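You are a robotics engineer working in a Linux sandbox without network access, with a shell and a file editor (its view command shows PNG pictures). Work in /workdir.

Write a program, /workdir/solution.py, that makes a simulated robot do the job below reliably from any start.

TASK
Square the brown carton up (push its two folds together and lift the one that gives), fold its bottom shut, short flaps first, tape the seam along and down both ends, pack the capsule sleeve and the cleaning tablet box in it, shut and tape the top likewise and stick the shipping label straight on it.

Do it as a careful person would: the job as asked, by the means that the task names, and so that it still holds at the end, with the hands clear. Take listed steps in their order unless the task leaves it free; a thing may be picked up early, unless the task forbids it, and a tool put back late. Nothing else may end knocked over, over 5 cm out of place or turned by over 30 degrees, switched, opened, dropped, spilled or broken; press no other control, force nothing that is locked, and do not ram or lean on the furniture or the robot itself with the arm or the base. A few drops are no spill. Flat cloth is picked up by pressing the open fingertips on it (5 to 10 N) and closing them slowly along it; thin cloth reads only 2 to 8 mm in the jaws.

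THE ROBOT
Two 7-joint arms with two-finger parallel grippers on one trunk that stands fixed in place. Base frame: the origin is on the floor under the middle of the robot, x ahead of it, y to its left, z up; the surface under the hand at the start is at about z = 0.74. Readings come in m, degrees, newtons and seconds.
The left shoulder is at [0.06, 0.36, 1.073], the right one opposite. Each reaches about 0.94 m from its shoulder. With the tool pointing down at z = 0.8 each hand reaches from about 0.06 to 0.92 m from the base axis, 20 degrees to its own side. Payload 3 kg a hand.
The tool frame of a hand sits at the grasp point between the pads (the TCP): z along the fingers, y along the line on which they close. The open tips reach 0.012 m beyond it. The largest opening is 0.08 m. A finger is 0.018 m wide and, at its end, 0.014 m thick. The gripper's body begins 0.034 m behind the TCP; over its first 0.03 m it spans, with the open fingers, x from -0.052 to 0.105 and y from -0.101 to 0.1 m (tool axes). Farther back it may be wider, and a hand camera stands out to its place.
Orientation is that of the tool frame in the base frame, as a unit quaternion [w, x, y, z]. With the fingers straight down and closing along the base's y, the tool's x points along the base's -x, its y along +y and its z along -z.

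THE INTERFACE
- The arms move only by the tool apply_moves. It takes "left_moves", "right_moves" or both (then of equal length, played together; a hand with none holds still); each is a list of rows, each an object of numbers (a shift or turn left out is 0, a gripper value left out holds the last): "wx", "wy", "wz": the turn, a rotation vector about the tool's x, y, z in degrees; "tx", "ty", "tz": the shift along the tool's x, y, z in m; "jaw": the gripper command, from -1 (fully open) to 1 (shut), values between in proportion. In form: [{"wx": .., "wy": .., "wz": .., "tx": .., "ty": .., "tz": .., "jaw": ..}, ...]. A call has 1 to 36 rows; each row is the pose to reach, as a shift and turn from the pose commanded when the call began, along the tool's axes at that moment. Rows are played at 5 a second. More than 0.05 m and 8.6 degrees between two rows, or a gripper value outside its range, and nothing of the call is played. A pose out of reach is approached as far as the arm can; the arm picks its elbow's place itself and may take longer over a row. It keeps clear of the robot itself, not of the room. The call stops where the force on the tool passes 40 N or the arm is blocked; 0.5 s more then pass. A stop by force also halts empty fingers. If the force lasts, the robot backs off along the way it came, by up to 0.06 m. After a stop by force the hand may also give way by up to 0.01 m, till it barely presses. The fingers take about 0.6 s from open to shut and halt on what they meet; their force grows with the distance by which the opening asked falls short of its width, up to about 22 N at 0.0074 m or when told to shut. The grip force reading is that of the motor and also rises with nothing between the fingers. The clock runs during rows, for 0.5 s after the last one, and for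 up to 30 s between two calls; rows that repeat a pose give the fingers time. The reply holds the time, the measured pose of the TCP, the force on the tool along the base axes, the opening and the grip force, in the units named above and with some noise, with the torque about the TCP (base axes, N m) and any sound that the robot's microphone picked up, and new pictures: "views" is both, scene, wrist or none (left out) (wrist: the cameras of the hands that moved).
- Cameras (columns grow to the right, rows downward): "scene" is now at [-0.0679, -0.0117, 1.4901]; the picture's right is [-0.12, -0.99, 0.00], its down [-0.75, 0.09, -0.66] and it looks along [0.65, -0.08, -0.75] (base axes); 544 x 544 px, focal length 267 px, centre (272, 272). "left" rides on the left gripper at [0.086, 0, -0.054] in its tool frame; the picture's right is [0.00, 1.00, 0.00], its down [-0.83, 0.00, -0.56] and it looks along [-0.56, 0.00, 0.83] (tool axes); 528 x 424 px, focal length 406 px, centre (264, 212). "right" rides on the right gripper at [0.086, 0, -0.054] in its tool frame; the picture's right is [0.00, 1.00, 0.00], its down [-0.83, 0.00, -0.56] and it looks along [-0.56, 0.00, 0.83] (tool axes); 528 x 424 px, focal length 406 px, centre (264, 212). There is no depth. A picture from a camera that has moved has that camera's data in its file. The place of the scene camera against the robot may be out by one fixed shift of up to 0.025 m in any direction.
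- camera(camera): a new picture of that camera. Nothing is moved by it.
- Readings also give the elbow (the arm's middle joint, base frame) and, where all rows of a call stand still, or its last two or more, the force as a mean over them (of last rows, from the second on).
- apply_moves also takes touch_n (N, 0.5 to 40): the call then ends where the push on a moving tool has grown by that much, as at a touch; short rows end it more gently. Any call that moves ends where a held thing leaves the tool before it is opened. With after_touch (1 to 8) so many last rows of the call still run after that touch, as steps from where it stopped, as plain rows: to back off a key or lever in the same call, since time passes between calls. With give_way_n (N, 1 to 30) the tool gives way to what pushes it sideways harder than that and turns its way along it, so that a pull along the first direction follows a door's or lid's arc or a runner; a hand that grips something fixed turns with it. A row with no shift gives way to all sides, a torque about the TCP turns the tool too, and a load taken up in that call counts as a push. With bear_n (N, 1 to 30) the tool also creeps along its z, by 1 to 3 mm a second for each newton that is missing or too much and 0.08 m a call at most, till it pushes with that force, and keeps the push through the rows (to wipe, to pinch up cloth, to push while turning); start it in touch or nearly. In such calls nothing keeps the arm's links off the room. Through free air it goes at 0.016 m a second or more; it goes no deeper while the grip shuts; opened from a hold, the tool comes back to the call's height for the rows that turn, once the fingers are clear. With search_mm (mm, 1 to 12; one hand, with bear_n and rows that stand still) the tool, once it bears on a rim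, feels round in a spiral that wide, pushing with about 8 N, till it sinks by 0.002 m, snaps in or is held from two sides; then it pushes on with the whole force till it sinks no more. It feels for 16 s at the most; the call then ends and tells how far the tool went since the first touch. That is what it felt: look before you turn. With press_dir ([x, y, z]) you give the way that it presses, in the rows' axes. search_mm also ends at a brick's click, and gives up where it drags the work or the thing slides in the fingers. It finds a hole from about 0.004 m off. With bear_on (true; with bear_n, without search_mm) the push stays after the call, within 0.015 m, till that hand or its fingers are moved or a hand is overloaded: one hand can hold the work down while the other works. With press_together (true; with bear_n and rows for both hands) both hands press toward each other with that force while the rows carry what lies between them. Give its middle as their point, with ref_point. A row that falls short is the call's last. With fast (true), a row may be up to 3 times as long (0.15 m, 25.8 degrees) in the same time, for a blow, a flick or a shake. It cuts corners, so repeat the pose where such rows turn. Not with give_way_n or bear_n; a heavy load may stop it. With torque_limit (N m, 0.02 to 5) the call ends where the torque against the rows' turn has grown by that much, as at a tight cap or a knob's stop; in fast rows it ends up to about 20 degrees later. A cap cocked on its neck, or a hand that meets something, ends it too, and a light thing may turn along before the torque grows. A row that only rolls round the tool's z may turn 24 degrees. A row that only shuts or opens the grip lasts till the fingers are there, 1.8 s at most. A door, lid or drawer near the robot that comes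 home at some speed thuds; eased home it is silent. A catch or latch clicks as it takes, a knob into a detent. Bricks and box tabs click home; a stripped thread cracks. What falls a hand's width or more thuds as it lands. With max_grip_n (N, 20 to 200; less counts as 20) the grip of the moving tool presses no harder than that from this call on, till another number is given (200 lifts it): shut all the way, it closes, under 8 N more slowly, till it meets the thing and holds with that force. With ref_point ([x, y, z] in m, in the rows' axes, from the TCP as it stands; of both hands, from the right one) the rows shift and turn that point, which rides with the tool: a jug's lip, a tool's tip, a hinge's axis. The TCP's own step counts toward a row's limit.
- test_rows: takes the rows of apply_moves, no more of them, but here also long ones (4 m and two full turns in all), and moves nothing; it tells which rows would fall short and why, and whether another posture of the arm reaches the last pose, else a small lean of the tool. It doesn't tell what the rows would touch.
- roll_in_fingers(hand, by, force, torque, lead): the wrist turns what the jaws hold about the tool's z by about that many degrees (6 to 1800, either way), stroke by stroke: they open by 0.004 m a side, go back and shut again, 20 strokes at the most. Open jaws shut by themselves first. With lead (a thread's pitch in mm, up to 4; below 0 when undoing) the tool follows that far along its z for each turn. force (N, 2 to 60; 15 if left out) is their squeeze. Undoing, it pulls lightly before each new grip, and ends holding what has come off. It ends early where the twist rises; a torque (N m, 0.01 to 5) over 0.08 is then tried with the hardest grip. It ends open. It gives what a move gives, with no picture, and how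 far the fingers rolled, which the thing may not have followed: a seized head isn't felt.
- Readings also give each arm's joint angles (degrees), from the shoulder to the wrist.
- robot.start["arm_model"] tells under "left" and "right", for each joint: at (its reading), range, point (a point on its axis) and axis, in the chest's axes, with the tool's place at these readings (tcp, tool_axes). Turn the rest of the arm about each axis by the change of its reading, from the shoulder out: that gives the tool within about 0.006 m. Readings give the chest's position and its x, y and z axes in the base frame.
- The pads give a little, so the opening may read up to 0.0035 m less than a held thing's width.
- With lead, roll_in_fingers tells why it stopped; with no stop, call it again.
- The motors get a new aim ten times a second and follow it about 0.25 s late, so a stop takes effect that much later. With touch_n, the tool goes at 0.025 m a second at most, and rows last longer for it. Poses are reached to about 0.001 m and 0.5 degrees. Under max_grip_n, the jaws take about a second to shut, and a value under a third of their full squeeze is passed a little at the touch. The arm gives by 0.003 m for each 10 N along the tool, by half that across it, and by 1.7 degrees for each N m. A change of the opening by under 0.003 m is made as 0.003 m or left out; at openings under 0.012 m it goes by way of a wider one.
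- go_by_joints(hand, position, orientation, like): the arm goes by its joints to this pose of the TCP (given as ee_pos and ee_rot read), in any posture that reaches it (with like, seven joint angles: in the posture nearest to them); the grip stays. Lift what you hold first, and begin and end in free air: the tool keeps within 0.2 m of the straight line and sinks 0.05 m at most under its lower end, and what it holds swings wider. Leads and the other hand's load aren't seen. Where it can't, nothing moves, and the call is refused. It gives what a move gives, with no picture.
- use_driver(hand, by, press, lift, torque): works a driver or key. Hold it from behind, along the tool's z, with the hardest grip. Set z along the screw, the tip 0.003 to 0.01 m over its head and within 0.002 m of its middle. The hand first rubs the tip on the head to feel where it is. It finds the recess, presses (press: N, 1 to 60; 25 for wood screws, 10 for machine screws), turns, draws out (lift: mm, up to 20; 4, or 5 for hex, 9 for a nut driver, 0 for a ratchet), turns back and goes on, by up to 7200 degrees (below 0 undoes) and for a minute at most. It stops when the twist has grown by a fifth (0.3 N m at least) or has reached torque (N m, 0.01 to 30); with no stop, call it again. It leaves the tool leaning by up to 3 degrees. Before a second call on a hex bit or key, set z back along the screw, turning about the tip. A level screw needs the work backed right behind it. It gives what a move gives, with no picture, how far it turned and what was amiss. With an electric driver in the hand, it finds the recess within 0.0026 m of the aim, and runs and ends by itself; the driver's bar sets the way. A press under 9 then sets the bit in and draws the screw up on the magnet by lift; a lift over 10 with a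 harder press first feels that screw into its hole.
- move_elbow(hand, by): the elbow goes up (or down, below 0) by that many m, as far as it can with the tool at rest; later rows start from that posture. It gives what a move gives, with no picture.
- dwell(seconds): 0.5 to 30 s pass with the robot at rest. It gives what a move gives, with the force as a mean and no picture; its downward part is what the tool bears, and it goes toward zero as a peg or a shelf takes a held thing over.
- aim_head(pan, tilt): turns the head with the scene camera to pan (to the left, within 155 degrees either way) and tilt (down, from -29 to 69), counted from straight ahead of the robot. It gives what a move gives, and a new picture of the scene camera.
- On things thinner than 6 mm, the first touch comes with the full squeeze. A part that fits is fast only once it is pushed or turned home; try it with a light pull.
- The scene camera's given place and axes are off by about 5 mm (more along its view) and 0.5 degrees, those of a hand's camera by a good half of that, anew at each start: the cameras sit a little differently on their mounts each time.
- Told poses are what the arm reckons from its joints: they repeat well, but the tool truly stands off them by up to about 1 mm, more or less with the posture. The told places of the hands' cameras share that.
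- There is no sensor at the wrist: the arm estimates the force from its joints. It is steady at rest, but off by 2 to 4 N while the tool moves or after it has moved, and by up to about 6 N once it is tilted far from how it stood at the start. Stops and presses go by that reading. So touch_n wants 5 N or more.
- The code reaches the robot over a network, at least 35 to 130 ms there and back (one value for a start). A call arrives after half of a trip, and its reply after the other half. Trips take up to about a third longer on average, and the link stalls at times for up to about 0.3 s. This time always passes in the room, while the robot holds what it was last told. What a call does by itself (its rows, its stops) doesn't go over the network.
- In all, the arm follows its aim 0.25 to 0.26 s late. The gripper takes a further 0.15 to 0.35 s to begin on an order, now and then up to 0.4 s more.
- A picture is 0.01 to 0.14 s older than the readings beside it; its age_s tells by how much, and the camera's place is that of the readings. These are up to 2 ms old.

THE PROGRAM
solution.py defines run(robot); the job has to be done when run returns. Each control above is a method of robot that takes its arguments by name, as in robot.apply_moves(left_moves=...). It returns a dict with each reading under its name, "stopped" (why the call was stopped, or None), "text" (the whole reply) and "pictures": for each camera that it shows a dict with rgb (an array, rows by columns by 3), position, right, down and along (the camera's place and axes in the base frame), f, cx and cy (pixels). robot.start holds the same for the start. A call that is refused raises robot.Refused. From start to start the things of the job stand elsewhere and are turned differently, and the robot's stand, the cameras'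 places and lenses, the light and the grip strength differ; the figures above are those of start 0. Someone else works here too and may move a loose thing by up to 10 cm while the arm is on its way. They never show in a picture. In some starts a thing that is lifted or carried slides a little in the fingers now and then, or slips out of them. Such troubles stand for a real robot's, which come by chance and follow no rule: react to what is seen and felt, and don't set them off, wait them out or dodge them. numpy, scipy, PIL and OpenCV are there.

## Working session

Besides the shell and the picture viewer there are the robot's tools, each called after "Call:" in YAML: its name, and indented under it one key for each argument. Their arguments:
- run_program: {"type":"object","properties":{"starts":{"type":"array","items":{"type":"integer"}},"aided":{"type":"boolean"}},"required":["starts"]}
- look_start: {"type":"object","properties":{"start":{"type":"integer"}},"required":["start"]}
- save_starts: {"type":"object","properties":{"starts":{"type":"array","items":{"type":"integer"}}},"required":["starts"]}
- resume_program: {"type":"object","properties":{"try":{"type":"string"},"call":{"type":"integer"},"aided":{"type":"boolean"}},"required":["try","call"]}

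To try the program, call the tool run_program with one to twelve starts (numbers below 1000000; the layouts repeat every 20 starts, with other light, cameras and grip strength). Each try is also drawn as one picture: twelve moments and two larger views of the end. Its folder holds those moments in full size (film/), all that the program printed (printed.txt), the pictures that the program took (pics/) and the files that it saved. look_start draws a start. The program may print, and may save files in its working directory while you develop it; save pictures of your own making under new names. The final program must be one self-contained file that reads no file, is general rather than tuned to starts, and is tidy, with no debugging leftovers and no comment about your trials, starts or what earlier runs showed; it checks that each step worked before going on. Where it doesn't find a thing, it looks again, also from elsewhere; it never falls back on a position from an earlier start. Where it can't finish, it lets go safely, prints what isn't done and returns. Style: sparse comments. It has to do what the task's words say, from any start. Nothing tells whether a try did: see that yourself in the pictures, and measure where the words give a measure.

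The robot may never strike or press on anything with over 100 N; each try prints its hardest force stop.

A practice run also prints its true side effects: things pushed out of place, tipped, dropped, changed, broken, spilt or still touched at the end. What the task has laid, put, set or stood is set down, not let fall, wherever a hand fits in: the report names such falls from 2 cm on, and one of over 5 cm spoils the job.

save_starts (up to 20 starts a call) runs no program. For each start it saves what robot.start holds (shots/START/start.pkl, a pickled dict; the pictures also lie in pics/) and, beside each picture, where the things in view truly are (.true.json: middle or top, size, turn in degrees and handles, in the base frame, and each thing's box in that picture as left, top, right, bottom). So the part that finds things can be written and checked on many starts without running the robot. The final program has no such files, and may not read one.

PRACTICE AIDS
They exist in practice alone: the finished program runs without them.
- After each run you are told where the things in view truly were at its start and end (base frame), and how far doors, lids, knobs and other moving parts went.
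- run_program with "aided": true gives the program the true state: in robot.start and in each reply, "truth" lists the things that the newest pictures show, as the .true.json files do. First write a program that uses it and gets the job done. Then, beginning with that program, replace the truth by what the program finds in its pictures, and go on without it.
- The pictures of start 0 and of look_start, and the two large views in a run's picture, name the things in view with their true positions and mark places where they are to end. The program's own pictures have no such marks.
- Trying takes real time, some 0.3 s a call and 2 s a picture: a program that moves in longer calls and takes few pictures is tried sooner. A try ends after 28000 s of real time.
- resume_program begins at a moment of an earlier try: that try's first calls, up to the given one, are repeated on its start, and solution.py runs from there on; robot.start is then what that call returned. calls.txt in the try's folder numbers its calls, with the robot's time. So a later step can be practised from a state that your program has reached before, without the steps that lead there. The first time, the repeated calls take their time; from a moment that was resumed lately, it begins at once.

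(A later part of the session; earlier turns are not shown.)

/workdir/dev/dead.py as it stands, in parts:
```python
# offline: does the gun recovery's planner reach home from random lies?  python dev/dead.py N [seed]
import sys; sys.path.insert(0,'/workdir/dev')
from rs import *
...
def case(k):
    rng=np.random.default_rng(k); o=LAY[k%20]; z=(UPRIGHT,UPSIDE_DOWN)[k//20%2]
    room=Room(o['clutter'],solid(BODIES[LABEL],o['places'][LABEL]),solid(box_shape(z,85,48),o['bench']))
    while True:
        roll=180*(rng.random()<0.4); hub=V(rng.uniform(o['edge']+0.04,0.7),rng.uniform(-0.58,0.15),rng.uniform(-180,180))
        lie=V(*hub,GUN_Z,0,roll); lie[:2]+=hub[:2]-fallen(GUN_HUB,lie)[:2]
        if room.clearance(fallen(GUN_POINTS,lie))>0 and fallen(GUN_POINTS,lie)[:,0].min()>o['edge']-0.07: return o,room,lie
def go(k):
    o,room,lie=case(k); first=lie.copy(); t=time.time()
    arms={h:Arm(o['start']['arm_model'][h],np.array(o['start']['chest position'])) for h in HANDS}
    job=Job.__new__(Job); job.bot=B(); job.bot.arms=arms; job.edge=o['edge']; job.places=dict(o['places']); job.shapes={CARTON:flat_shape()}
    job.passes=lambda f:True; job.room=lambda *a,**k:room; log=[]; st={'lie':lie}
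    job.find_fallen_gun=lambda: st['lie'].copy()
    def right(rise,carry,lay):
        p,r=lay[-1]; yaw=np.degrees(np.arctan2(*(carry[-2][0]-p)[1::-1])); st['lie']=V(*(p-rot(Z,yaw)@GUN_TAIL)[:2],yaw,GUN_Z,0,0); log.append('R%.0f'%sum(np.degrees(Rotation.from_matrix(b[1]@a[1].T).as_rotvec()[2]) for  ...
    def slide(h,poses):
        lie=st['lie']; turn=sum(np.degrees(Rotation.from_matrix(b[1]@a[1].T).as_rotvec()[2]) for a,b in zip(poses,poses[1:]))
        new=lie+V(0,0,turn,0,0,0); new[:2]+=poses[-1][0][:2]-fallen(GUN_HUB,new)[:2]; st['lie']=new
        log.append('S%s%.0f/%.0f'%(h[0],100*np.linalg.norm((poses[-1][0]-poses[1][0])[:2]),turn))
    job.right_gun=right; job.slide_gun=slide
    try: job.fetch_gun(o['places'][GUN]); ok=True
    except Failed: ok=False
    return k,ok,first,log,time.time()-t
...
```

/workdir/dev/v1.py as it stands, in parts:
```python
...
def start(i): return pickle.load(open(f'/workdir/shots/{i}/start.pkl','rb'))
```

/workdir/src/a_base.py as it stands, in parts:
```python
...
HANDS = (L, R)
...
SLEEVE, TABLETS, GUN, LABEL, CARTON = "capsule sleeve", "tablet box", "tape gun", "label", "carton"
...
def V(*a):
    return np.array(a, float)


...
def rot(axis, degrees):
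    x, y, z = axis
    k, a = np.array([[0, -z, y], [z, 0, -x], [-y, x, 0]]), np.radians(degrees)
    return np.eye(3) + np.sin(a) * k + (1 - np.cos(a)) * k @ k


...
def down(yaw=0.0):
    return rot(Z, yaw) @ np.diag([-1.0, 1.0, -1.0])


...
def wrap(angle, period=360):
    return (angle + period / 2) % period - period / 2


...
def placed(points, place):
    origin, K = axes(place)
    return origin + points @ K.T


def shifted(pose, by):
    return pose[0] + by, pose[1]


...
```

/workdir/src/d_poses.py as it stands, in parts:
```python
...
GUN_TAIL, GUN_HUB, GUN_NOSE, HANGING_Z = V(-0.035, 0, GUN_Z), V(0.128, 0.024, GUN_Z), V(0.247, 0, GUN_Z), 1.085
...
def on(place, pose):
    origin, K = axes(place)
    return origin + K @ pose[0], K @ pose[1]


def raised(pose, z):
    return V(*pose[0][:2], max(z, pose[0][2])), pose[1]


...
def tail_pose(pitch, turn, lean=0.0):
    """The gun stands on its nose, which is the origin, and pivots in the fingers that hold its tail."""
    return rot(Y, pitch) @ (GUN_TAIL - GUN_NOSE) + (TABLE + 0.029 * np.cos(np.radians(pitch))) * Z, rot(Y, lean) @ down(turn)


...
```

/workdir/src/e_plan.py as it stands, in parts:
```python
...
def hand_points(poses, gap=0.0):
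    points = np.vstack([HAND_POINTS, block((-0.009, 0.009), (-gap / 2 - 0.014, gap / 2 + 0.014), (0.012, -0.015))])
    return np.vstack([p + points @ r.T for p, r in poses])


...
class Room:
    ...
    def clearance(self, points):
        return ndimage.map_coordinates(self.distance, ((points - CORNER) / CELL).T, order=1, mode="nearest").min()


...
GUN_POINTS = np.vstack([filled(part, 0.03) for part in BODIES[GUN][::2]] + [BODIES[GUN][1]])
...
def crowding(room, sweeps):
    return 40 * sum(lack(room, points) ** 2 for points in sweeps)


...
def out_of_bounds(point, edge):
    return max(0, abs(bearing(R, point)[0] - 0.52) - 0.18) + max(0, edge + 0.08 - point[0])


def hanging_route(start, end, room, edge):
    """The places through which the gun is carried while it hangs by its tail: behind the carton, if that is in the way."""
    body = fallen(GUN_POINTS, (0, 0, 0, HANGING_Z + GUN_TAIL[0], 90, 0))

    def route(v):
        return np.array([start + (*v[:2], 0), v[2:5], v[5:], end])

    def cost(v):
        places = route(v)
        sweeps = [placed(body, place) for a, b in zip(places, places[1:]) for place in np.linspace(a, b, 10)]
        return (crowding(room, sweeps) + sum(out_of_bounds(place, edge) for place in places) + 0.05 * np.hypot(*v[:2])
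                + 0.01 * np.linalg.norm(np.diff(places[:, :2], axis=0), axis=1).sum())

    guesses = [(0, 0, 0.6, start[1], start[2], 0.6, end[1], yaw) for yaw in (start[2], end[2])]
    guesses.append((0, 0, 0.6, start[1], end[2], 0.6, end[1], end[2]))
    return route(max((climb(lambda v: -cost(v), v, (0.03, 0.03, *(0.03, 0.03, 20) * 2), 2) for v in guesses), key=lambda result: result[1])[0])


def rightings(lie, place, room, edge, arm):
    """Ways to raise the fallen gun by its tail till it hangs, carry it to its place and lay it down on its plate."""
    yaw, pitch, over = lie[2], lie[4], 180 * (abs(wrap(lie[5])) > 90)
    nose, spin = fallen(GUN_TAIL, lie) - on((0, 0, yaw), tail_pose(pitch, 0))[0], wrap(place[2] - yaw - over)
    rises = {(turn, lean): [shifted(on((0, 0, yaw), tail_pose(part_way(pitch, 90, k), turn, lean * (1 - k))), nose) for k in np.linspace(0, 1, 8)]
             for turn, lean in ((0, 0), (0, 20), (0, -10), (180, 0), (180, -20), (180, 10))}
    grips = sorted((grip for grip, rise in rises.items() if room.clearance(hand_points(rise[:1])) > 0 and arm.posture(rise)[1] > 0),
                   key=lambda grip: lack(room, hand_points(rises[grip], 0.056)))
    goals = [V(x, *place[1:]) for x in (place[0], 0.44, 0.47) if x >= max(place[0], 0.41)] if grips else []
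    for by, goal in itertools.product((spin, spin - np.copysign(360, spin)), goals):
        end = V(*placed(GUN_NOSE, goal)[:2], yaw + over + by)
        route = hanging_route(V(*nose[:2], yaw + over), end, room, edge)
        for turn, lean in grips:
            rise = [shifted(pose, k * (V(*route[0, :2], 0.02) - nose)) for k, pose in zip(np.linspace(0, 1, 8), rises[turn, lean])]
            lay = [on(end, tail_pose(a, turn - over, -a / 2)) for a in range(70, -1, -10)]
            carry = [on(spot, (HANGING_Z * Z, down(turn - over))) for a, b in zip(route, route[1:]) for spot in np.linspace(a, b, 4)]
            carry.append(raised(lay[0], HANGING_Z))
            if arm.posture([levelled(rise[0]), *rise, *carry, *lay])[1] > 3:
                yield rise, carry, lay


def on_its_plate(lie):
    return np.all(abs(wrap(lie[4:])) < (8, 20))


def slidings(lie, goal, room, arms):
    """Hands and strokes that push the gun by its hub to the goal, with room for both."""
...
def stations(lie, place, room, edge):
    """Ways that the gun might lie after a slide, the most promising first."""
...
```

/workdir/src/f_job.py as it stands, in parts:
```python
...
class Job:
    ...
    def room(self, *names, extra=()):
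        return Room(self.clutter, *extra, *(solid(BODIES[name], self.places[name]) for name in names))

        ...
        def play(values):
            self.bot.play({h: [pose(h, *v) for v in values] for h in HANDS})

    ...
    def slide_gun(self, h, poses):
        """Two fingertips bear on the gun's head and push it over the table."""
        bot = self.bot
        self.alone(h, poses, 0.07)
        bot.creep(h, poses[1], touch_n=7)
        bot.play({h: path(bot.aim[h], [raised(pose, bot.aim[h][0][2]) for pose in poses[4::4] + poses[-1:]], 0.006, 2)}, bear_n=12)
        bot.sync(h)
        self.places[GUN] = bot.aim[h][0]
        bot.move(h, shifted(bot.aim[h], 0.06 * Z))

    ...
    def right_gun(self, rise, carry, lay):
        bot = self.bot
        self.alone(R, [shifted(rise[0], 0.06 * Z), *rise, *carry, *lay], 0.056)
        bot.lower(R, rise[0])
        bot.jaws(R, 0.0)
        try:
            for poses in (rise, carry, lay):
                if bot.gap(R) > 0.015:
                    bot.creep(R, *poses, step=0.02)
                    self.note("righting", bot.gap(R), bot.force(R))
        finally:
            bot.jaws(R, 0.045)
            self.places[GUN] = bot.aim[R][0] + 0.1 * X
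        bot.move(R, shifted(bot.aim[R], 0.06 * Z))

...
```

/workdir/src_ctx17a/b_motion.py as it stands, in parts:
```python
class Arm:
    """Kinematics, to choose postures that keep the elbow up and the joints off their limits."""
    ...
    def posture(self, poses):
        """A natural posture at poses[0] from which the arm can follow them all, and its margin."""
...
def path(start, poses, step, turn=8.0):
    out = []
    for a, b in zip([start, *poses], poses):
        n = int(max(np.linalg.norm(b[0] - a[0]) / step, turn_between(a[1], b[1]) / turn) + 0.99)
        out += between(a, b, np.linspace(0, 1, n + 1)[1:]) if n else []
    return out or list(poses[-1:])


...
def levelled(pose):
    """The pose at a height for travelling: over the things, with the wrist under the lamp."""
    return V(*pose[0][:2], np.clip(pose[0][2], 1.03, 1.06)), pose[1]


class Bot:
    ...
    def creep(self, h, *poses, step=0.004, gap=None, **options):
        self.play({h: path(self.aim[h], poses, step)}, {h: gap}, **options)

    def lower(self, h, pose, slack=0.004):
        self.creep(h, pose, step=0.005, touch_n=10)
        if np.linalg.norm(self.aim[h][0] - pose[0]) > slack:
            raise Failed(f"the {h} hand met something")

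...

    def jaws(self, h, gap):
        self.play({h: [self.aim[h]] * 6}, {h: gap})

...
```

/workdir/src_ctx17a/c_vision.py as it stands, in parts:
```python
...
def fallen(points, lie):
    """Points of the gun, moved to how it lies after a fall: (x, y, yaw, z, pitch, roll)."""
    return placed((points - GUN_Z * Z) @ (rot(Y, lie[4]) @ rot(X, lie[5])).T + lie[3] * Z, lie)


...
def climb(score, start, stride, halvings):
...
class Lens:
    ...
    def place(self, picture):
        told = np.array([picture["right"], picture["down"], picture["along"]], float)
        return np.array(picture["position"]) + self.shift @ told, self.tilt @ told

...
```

View /tmp/m.png

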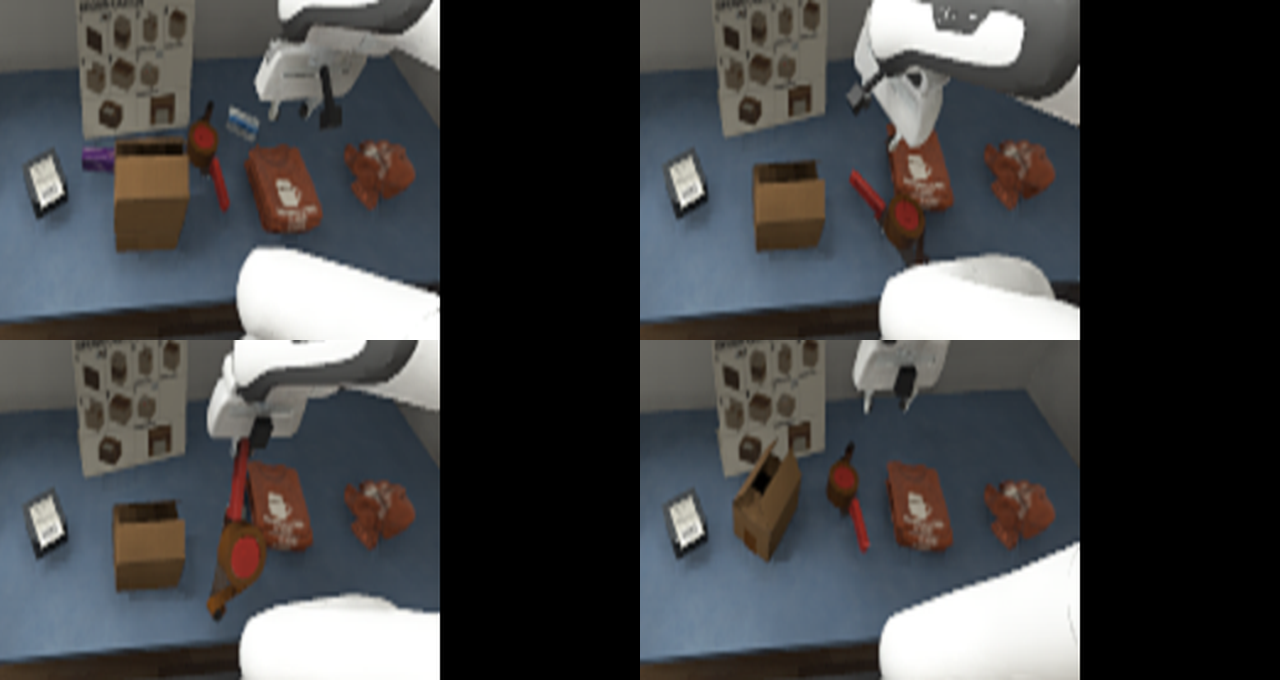

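```bash
cd /workdir && python - <<'E'
p='src/e_plan.py'; s=open(p).read()
a=s.index("def hanging_route("); b=s.index("def rightings(")
s=s[:a]+'''def hanging_route(start, end, over, room, edge):
    """The places through which the gun is carried while it hangs by its tail, at a slant. Also tells whether it has room."""
    body = np.vstack([(GUN_POINTS - GUN_TAIL) @ (rot(Z, over) @ rot(Y, pitch) @ rot(X, over)).T for pitch in (66, 90)]) + HANGING_Z * Z

    def route(v):
        return np.array([start + (*v[:2], 0), v[2:5], v[5:], end])

    def sweeps(places):
        return [placed(body, place) for a, b in zip(places, places[1:]) for place in np.linspace(a, b, 12)]

    def cost(v):
        places = route(v)
        return (crowding(room, sweeps(places)) + sum(out_of_bounds(place, edge) for place in places) + 0.05 * np.hypot(*v[:2])
                + 0.01 * np.linalg.norm(np.diff(places[:, :2], axis=0), axis=1).sum())

    yaws = itertools.combinations_with_replacement((start[2], end[2]), 2)
    guesses = [(0, 0, 0.6, start[1], first, 0.6, end[1], second) for first, second in yaws]
    places = route(max((climb(lambda v: -cost(v), v, (0.03, 0.03, *(0.03, 0.03, 20) * 2), 2) for v in guesses), key=lambda result: result[1])[0])
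    return places, room.clearance(np.vstack(sweeps(places))) > 0


'''+s[b:]
s=s.replace("""        route = hanging_route(V(*nose[:2], yaw + over), end, room, edge)
        for turn, lean in grips:
""","""        route, free = hanging_route(V(*nose[:2], yaw + over), end, over, room, edge)
        for turn, lean in grips * int(free):
""")
open(p,'w').write(s)
p='src/b_motion.py'; s=open(p).read()
s=s.replace("""    def jaws(self, h, gap):
        self.play({h: [self.aim[h]] * 6}, {h: gap})""","""    def jaws(self, h, gap, **options):
        self.play({h: [self.aim[h]] * 6}, {h: gap}, **options)""")
open(p,'w').write(s)
p='src/f_job.py'; s=open(p).read()
s=s.replace("""        bot.lower(R, rise[0])
        bot.jaws(R, 0.0)
        try:
            for poses in (rise, carry, lay):""","""        bot.lower(R, rise[0])
        try:
            bot.jaws(R, 0.0, max_grip_n=20)
            for poses in (rise[:1] * 3, rise, carry, lay):""")
s=s.replace("""            bot.jaws(R, 0.045)
            self.places[GUN] = bot.aim[R][0] + 0.1 * X""","""            bot.jaws(R, 0.045, max_grip_n=200)
            self.places[GUN] = bot.aim[R][0] + 0.1 * X""")
s=s.replace("for poses in (rise[:1] * 3, rise, carry, lay):","for poses in (rise[:1], rise, carry, lay):")
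s=s.replace("""        bot.creep(h, poses[1], touch_n=7)
""","""        bot.creep(h, shifted(poses[1], 0.014 * Z), touch_n=7)
        if not bot.last["stopped"]:
            bot.creep(h, poses[1], step=0.0007, touch_n=7)
""")
open(p,'w').write(s)
E
OMP_NUM_THREADS=1 timeout 570 python dev/dead.py "list(range(240,340))+[2,37,41,110,113,134,189,213,235]"
```

```text
255 DEAD [  0.68  -0.5  159.59   0.  ] Sr8/0 Sr6/0 Sr6/0 Sr6/0 Sr6/0 Sr6/0 Sr6/0 217s
269 DEAD [   0.74    0.13 -169.29    0.  ] Sr12/0 Sl7/-40 Sl6/0 Sr18/-40 Sr3/-40 Sr3/40 Sr3/-40 181s
301 ok [  0.48  -0.36 153.67   0.  ] Sr14/80 Sr5/129 27s
315 DEAD [  0.45   0.04 115.26   0.  ] Sr9/-40 Sr6/0 Sr6/0 Sr6/0 Sr6/0 Sr6/0 Sr6/0 240s
213 ok [  0.31   0.01 108.8  180.  ] Sr3/40 R49 Sr10/0 27s
235 ok [   0.39   -0.44 -143.97    0.  ] Sr23/80 Sr17/67 32s
106 of 109 clean 106 mean t 9.1 moves 1.8
```

```bash
cd /workdir && cat > /tmp/e.py <<'E'
import sys; sys.path.insert(0,'/workdir/dev')
from dead import *
import dead
src=open('/workdir/src/e_plan.py').read(); a=src.index('def hanging_route('); b=src.index('def rightings(')
exec(src[a:b].replace("return places, room.clearance(np.vstack(sweeps(places))) > 0","return places, [round(1000*room.clearance(s)) for s in sweeps(places)][::3]"))
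for k in (255,315,269):
    o,room,lie=case(k); place=o['places'][GUN]; edge=o['edge']
    print(k,lie,'home',place,'bench',o['bench'],'label',o['places'][LABEL], 'z',k//20%2)
    nose=fallen(GUN_NOSE,lie); spin=wrap(place[2]-lie[2])
    for by in (spin, spin-np.copysign(360,spin)):
        r,c=hanging_route(V(*nose[:2],lie[2]),V(*placed(GUN_NOSE,V(0.41,*place[1:]))[:2],lie[2]+by),0,room,edge); print(' ',r.round(2).tolist(),c)
E
python /tmp/e.py
```

```text
255 [  0.682  -0.502 159.587   0.769   0.      0.   ] home [ 0.344 -0.431  2.75 ] bench [ 0.455 -0.13  -2.   ] label [ 0.495  0.165 24.75 ] z 0
  [[0.45, -0.42, 159.59], [0.46, -0.42, 139.59], [0.54, -0.42, 22.75], [0.66, -0.42, 2.75]] [59, 60, 62, 64, 61, 30, 49, 78, 65, 39, 26, 34]
  [[0.45, -0.42, 159.59], [0.62, -0.39, 159.59], [0.63, -0.39, 109.59], [0.66, -0.42, 362.75]] [59, 60, 65, 64, 55, 32, 38, 49, 53, 58, 25, 48]
315 [  0.451   0.044 115.264   0.769   0.      0.   ] home [ 0.344 -0.431  2.75 ] bench [ 0.455 -0.13  -2.   ] label [ 0.495  0.165 24.75 ] z 1
  [[0.32, 0.3, 115.26], [0.64, 0.27, 145.26], [0.63, -0.51, 55.26], [0.66, -0.42, 2.75]] [67, 24, 17, 33, 21, 15, 17, 20, 41, 26, 31, 27]
  [[0.32, 0.28, 115.26], [0.69, 0.27, 195.26], [0.58, -0.4, 362.75], [0.66, -0.42, 362.75]] [75, 51, 18, 25, 26, 27, 43, 22, 39, 37, 40, 27]
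269 [   0.741    0.129 -169.295    0.769    0.       0.   ] home [ 0.37  -0.462 10.5  ] bench [ 0.44 -0.11  4.  ] label [0.545 0.212 0.25 ] z 1
  [[0.36, 0.23, -169.29], [0.54, 0.11, 20.5], [0.6, -0.43, -49.5], [0.65, -0.42, 10.5]] [99, 65, 20, 21, 13, 17, 14, 45, 53, 81, 54, 26]
  [[0.5, 0.08, -169.29], [0.55, 0.1, -359.5], [0.57, -0.4, -359.5], [0.65, -0.42, -349.5]] [-6, 10, 1, 10, 22, 19, 14, 11, 66, 52, 36, 24]
```

```bash
cd /workdir && cat > /tmp/e.py <<'E'
import sys; sys.path.insert(0,'/workdir/dev')
from dead import *
src=open('/workdir/src/e_plan.py').read(); a=src.index('def rightings('); b=src.index('def on_its_plate(')
s=src[a:b].replace("            if arm.posture([levelled","            print('    ',round(by),goal[0],turn,lean,[round(arm.posture(p)[1]) for p in (rise,rise+carry[:4],rise+carry[:8],rise+carry,lay,carry+lay)])\n            if arm.posture([levelled").replace("    for by, goal in","    print(grips,[round(1000*room.clearance(hand_points(r[:1]))) for r in rises.values()]); goals=goals[:1]\n    for by, goal in")
exec(s)
for k in (255,315):
    o,room,lie=case(k); place=o['places'][GUN]; edge=o['edge']; arms={h:Arm(o['start']['arm_model'][h],np.array(o['start']['chest position'])) for h in HANDS}
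    for st in [lie]+stations(lie,place,room,edge)[:2]:
        print(k,st, bool(next(slidings(lie,st[:3],room,arms),None)), bool(next(slidings(st,place,room,arms),None))); next(rightings(st,place,room,edge,arms[R]),None)
E
python /tmp/e.py
```

```text
255 [  0.682  -0.502 159.587   0.769   0.      0.   ] True False
[(180, -20), (0, -10), (0, 0), (180, 0), (180, 10), (0, 20)] [44, 26, 46, 44, 48, 42]
255 [  0.622  -0.442 159.587   0.769   0.      0.   ] True False
[(0, 20), (180, 10), (0, 0), (180, 0), (0, -10), (180, -20)] [21, 23, 14, 21, 10, 25]
255 [  0.622  -0.382 199.587   0.769   0.      0.   ] True False
[(180, 10), (180, 0), (180, -20)] [-24, 17, -35, 24, 9, 35]
315 [  0.451   0.044 115.264   0.769   0.      0.   ] True False
[] [-46, -50, -49, -22, -49, -14]
315 [ 0.331  0.104 75.264  0.769  0.     0.   ] True False
[(0, 0), (0, 20), (0, -10), (180, 0), (180, 10), (180, -20)] [45, 41, 27, 45, 9, 52]
315 [ 0.271 -0.016 75.264  0.769  0.     0.   ] False False
[(180, -20), (0, -10), (0, 0), (180, 0), (180, 10), (0, 20)] [16, 10, 17, 16, 19, 11]
```

```bash
cd /workdir && python - <<'E'
p='src/e_plan.py'; s=open(p).read()
old=s[s.index("        route, free = hanging_route("):s.index("            if arm.posture([levelled(rise[0]), *rise, *carry")]
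new='''        route, free = hanging_route(V(*nose[:2], yaw + over), V(*on(end, tail_pose(70, 0))[0][:2], end[2]), over, room, edge)
        for turn, lean in grips * int(free):
            rise = [shifted(pose, k * (V(*route[0, :2], 0.02) - nose)) for k, pose in zip(np.linspace(0, 1, 8), rises[turn, lean])]
            lay = [on(end, tail_pose(a, turn - over, -a / 2)) for a in range(70, -1, -10)]
            carry = [on(spot, (HANGING_Z * Z, down(turn - over))) for a, b in zip(route, route[1:]) for spot in np.linspace(a, b, 4)]
            carry.append(raised(lay[0], HANGING_Z))
'''
s=s.replace(old,new); open(p,'w').write(s)
E
OMP_NUM_THREADS=1 timeout 570 python dev/dead.py "list(range(240,340))+[2,37,41,110,113,134,189,213,235]"
(cat dev/tour.py; echo "TOUR = [(0.44,-0.30,-150,0),(0.27,-0.44,10,0),(0.5,-0.36,30,180)]") > dev/e1.py; ./x.sh dev/e1.py 14 15 136_start615
```

```text
269 ok [   0.74    0.13 -169.29    0.  ] Sr12/0 Sl7/-40 R-140 Sr7/-0 2s
213 ok [  0.31   0.01 108.8  180.  ] Sr6/-120 R-151 Sr10/0 39s
109 of 109 clean 109 mean t 3.2 moves 1.7
136_start615 call 278
```

Call:
resume_program:
  try: "136_start615"
  call: 278
  aided: true

```text
start 615: the program ran to its end; ended at 1544 s after 308 calls; force stops 1, the hardest at 90 N; side effects: cleaning tablet box was let fall 2 cm into its place; picture: runs/149_start615/film.png
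truly, at the start (base frame, m): capsule sleeve middle [0.592, -0.025, 0.76], turned -98.0 degrees; brown carton inside top [0.351, -0.081, 0.813], turned -100.0 degrees; cleaning tablet box middle [0.608, -0.246, 0.757], turned 132.0 degrees; shipping label middle [0.494, 0.165, 0.815], turned -65.0 degrees; label feeder middle [0.518, 0.176, 0.777], turned -65.0 degrees; red tape gun middle [0.436, -0.408, 0.769], turned 2.0 degrees; long dark post middle [0.565, 0.405, 0.832], turned -90.0 degrees; brown carton back top flap middle [0.455, -0.242, 0.751], turned to 0.0 degrees (shut 90.0, open 0.0); long dark post middle [0.565, 0.455, 0.832], turned -90.0 degrees; leaflet middle [0.79, -0.16, 0.873], turned -87.0 degrees; brown carton back wall middle [0.37, -0.227, 0.751], turned to 178.0 degrees (shut 90.0, open 0.0); brass thumb nut middle [0.485, 0.41, 0.75], turned -90.0 degrees; brown carton left top flap middle [0.481, -0.074, 0.748], turned to 0.0 degrees (shut 90.0, open 0.0); short pale post middle [0.565, 0.505, 0.818], turned -90.0 degrees; post rack middle [0.565, 0.48, 0.758], turned -90.0 degrees; brown carton back bottom flap middle [0.285, -0.212, 0.751], turned to 0.0 degrees (shut 90.0, open 0.0)
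truly, at the end (base frame, m): brown carton middle [0.49, -0.163, 0.792], turned -92.0 degrees; capsule sleeve middle [0.45, -0.162, 0.767], turned 85.0 degrees; shipping label middle [0.494, 0.165, 0.815], turned -65.0 degrees; brown carton back top flap middle [0.371, -0.158, 0.869], turned to 42.6 degrees (shut 90.0, open 0.0); brown carton front top flap middle [0.466, -0.162, 0.869], turned to 42.8 degrees (shut 90.0, open 0.0); brown carton left top flap middle [0.421, -0.094, 0.842], turned to 86.1 degrees (shut 90.0, open 0.0); brown carton right top flap middle [0.416, -0.226, 0.842], turned to 86.0 degrees (shut 90.0, open 0.0); brown carton back wall middle [0.347, -0.157, 0.792], turned to 90.2 degrees (shut 90.0, open 0.0); brown carton left wall middle [0.423, -0.058, 0.792], turned to 89.8 degrees (shut 90.0, open 0.0); folded orange t-shirt middle [0.471, -0.635, 0.791], turned -90.0 degrees; brown carton right wall middle [0.414, -0.262, 0.792], turned to 89.8 degrees (shut 90.0, open 0.0); folded orange t-shirt middle [0.472, -0.64, 0.771], turned -89.0 degrees; folded orange t-shirt middle [0.47, -0.633, 0.75], turned -91.0 degrees; red tape gun middle [0.586, -0.405, 0.769], turned 2.0 degrees
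truly, parts that move: brown carton back top flap turns from 90 (shut) to 0 (open) degrees: 0 at the start, 0 to 85.2 on the way, 42.6 at the end; brown carton back wall turns from 90 (shut) to 0 (open) degrees: 178 at the start, 90.2 to 178 on the way, 90.2 at the end; brown carton left top flap turns from 90 (shut) to 0 (open) degrees: 0 at the start, 0 to 89.4 on the way, 86.1 at the end; brown carton back bottom flap turns from 90 (shut) to 0 (open) degrees: 0 at the start, 0 to 0 on the way, 0 at the end; brown carton front top flap turns from 90 (shut) to 0 (open) degrees: 42.7 at the start, 42.7 to 86.5 on the way, 42.8 at the end; brown carton right top flap turns from 90 (shut) to 0 (open) degrees: 86 at the start, 86 to 89.4 on the way, 86 at the end; brown carton left wall turns from 90 (shut) to 0 (open) degrees: 89.8 at the start, 89.8 to 89.8 on the way, 89.8 at the end; brown carton right wall turns from 90 (shut) to 0 (open) degrees: 89.8 at the start, 89.8 to 89.8 on the way, 89.8 at the end
441 -0.145  0.767] tcp 0.41>0.15
  placing: the arm was stopped: stopped in row 24 (right hand): the force on the tool passed its limit at 90 N (the readings are from after the stop); the commanded pose is now the measured one
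FETCH c318
  car 0.396 -0.146 [7.9] m0.89 err 1 -3 0.3 bt43 bw90 lt86 lw90
  fallen 337 0.425 -0.290 -147 z0.770 p1 r-3 m0.94 4 | true None
  fallen 347 0.424 -0.291 -146 z0.771 p1 r0 m0.87 3 | true 0.425 -0.292 -147 z0.769 tilt 0
  slide right [ 0.329 -0.378] [ 0.415 -0.416] lean 15
  fallen 367 0.541 -0.405 175 z0.768 p0 r0 m0.89 3 | true 0.541 -0.406 174 z0.769 tilt 0
  right by -173
  fallen 391 0.496 -0.426 2 z0.769 p1 r2 m0.91 4 | true 0.496 -0.427 2 z0.769 tilt 0
  fetched in 187 s
PLACE 0.27 -0.44 10 0 c391
  car 0.396 -0.145 [8.] m0.89 err 1 -2 0.4 bt43 bw90 lt86 lw90
  fallen 411 0.497 -0.426 3 z0.769 p1 r3 m0.92 4 | true 0.496 -0.427 2 z0.769 tilt 0
  slide right [ 0.624 -0.395] [ 0.392 -0.394] lean 0
  fallen 427 0.271 -0.439 9 z0.770 p1 r0 m0.90 3 | true 0.270 -0.442 9 z0.769 tilt 0
FETCH c427
  car 0.395 -0.145 [7.9] m0.89 err 1 -2 0.3 bt43 bw90 lt86 lw90
  fallen 441 0.271 -0.439 9 z0.769 p1 r0 m0.83 2 | true 0.270 -0.442 9 z0.769 tilt 0
  slide right [ 0.394 -0.396] [ 0.609 -0.398] lean 0
  fallen 461 0.481 -0.426 2 z0.769 p1 r2 m0.93 4 | true 0.480 -0.428 2 z0.769 tilt 0
  fetched in 81 s
PLACE 0.5 -0.36 30 180 c461
  right by -140
  car 0.396 -0.145 [8.3] m0.89 err 1 -2 0.7 bt43 bw90 lt86 lw90
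  fallen 490 0.491 -0.386 41 z0.762 p-3 r178 m0.89 4 | true 0.491 -0.388 42 z0.761 tilt 176
  slide right [ 0.604 -0.32 ] [ 0.623 -0.317] lean 0
  fallen 506 0.498 -0.361 30 z0.761 p-2 r176 m0.89 4 | true 0.498 -0.363 31 z0.761 tilt 176
FETCH c506
  car 0.396 -0.145 [8.1] m0.89 err 1 -2 0.5 bt43 bw90 lt86 lw90
  fallen 528 0.500 -0.361 31 z0.762 p-4 r-180 m0.87 4 | true 0.498 -0.363 31 z0.761 tilt 176
  slide right [ 0.622 -0.316] [ 0.562 -0.465] lean 0
  fallen 549 0.435 -0.419 -8 z0.762 p-2 r178 m0.91 4 | true 0.435 -0.421 -7 z0.761 tilt 176
  right by -170
  fallen 570 0.494 -0.423 2 z0.769 p1 r3 m0.92 4 | true 0.493 -0.425 2 z0.769 tilt 0
  fetched in 177 s
  car 0.396 -0.144 [ 8.1 85.  50. ] m0.89 err 1 -1 0.5 bt43 bw90 lt86 lw90
  confirm car [ 0 -4 0] 0.8868
  MOVED cap calls 581 582 t1533 [ 0.426 -0.141  0.767] [ 0.45  -0.162  0.767] tcp 0.14>0.14
  MOVED tab calls 581 582 t1533 [ 0.371 -0.131  0.765] [ 0.398 -0.142  0.765] tcp 0.12>0.12
  car 0.420 -0.162 [-1.5 85.  50. ] m0.89 err 2 -2 1.0 bt43 bw90 lt86 lw90
END 15
```

```bash
cd /workdir; ls; head -60 runs/149_start615/log.txt; ls runs/149_start615; wc -l src/*
```

```text
__pycache__
b.sh
dev
final_v2.py
final_v3.py
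final_v4.py
log.txt
mk.sh
mkdev.py
mkfinal.py
pics
runs
shots
solution.py
src
src_ctx10a
src_ctx11a
src_ctx12a
src_ctx13a
src_ctx14a
src_ctx15a
src_ctx16a
src_ctx17a
src_ctx9a
start0
x.sh
14 tape the top t0 c278
  J 280 l 59 6 -6 113 18 66 41 > -2 -42 2 158 2 64 -2 low 1.04 lamp 0.07
  tap 0.482 -0.426 [1.7] m0.89 err -0 1 -0.3 
PLACE 0.44 -0.3 -150 0 c283
  J 286 l -2 -42 2 158 2 64 -2 > 39 -22 -6 142 12 68 25 low 1.04 lamp 0.13
  car 0.428 -0.159 [0.4] m0.89 err 2 -2 0.4 bt43 bw90 lt86 lw90
  J 290 l 47 6 6 113 16 66 42 > -2 -42 2 158 2 64 -2 low 1.04 lamp 0.08
  J 295 r -14 -51 0 163 0 68 -14 > -22 -21 -6 142 -3 59 -97 low 1.05 lamp 0.95
  J 299 r -22 -21 -6 142 -3 58 -97 > 9 -29 3 150 2 60 80 low 1.05 lamp 0.95
  J 303 r 9 -29 3 150 2 60 80 > -4 -17 -4 139 -2 58 -187 low 1.05 lamp 0.95
  fallen 305 0.483 -0.426 2 z0.770 p1 r2 m0.92 4 | true 0.482 -0.427 2 z0.769 tilt 0
  right by -152
  ! 313 stopped in row 24 (right hand): the force on the tool passed its limit at 90 N (the readings are fro
  MOVED cap calls 312 313 t824 [ 0.455 -0.155  0.767] [ 0.441 -0.145  0.767] tcp 0.41>0.15
  placing: the arm was stopped: stopped in row 24 (right hand): the force on the tool passed its limit at 90 N (the readings are from after the stop); the commanded pose is now the measured one
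  J 317 r -108 31 124 141 -28 65 4 > -16 -38 -2 156 -1 62 -17 low 0.87 lamp 0.95
FETCH c318
  J 320 l -2 -42 2 158 2 64 -2 > 39 -22 -6 142 12 68 24 low 1.04 lamp 0.13
  car 0.396 -0.146 [7.9] m0.89 err 1 -3 0.3 bt43 bw90 lt86 lw90
  J 324 l 47 6 6 113 16 66 42 > -2 -42 2 158 2 64 -2 low 1.04 lamp 0.07
  J 331 r -1 -14 -7 135 -2 58 -76 > 15 -17 -4 138 -2 58 81 low 1.05 lamp 0.95
  J 335 r 20 -6 5 127 0 59 95 > 10 -17 0 138 0 58 -170 low 1.05 lamp 0.04
  fallen 337 0.425 -0.290 -147 z0.770 p1 r-3 m0.94 4 | true None
  J 341 r -16 -50 -5 163 -4 68 -88 > 17 -53 0 164 0 68 87 low 1.05 lamp 0.95
  J 345 r 23 -43 10 158 8 64 97 > 8 -18 -3 139 -1 58 -174 low 1.05 lamp 0.12
  fallen 347 0.424 -0.291 -146 z0.771 p1 r0 m0.87 3 | true 0.425 -0.292 -147 z0.769 tilt 0
  slide right [ 0.329 -0.378] [ 0.415 -0.416] lean 15
  J 350 r 8 -18 -3 139 -1 58 -174 > -8 -44 -3 162 9 72 42 low 1.02 lamp 0.95
  J 357 r -8 -30 -7 155 13 57 75 > -25 -33 -7 152 -5 61 -99 low 1.01 lamp 0.95
  J 361 r -25 -33 -7 152 -5 61 -99 > 10 -44 5 159 4 64 82 low 1.05 lamp 0.95
  J 365 r 10 -43 6 159 4 64 82 > 0 -17 -6 139 -2 58 -186 low 1.05 lamp 0.95
  fallen 367 0.541 -0.405 175 z0.768 p0 r0 m0.89 3 | true 0.541 -0.406 174 z0.769 tilt 0
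  right by -173
  J 381 r -7 -37 -4 155 -3 62 -9 > -18 -10 -7 132 -1 59 -94 low 1.05 lamp 0.95
  J 385 r -18 -10 -7 132 -1 58 -94 > 8 -18 1 139 0 58 79 low 1.05 lamp 0.95
  J 389 r 8 -18 1 139 0 58 79 > -3 -17 -5 139 -2 58 -187 low 1.05 lamp 0.95
  fallen 391 0.496 -0.426 2 z0.769 p1 r2 m0.91 4 | true 0.496 -0.427 2 z0.769 tilt 0
  fetched in 187 s
PLACE 0.27 -0.44 10 0 c391
  J 394 l -2 -42 2 158 2 64 -2 > 40 -27 -5 147 12 68 27 low 1.04 lamp 0.15
  car 0.396 -0.145 [8.] m0.89 err 1 -2 0.4 bt43 bw90 lt86 lw90
  J 398 l 47 0 8 120 17 64 43 > -2 -42 2 158 2 64 -2 low 1.04 lamp 0.10
  J 405 r -7 -20 -20 140 -8 59 -92 > 8 -27 3 147 1 59 80 low 1.05 lamp 0.95
  J 409 r 8 -27 3 147 1 59 80 > -4 -17 -4 139 -2 58 -187 low 1.05 lamp 0.95
  fallen 411 0.497 -0.426 3 z0.769 p1 r3 m0.92 4 | true 0.496 -0.427 2 z0.769 tilt 0
  slide right [ 0.624 -0.395] [ 0.392 -0.394] lean 0
  J 421 r -21 -40 -10 157 -7 63 -96 > 11 -48 4 162 3 66 83 low 1.04 lamp 0.95
  J 425 r 13 -46 7 161 6 66 86 > 2 -18 -6 139 -2 58 -183 low 1.05 lamp 0.95
  fallen 427 0.271 -0.439 9 z0.770 p1 r0 m0.90 3 | true 0.270 -0.442 9 z0.769 tilt 0
FETCH c427
  J 430 l -2 -42 2 158 2 64 -2 > 40 -28 -5 147 12 68 27 low 1.04 lamp 0.15
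  car 0.395 -0.145 [7.9] m0.89 err 1 -2 0.3 bt43 bw90 lt86 lw90
  J 434 l 47 0 8 120 17 64 43 > -3 -42 2 158 2 64 -2 low 1.04 lamp 0.10
  J 439 r -30 -57 -22 164 -19 72 -106 > -3 -32 -9 151 -6 60 -188 low 1.05 lamp 0.95
  fallen 441 0.271 -0.439 9 z0.769 p1 r0 m0.83 2 | true 0.270 -0.442 9 z0.769 tilt 0
  slide right [ 0.394 -0.396] [ 0.609 -0.398] lean 0
  J 454 r -20 -12 -2 134 0 57 -92 > 11 -16 -1 138 0 58 80 low 1.04 lamp 0.95
  J 459 r 11 -16 0 138 0 58 80 > -1 -17 -4 139 -1 58 -184 low 1.05 lamp 0.95
  fallen 461 0.481 -0.426 2 z0.769 p1 r2 m0.93 4 | true 0.480 -0.428 2 z0.769 tilt 0
  fetched in 81 s
calls.txt
fallen305.pkl
fallen337.pkl
fallen347.pkl
fallen367.pkl
fallen391.pkl
fallen411.pkl
fallen427.pkl
fallen441.pkl
fallen461.pkl
fallen490.pkl
fallen506.pkl
fallen528.pkl
fallen549.pkl
fallen570.pkl
film
film.png
log.txt
pics
printed.txt
solution.py
state14.pkl
state15.pkl
   96 src/a_base.py
  212 src/b_motion.py
  308 src/c_vision.py
  175 src/d_poses.py
  329 src/e_plan.py
  634 src/f_job.py
   10 src/g_run.py
  173 src/z_dev.py
 1937 total
```

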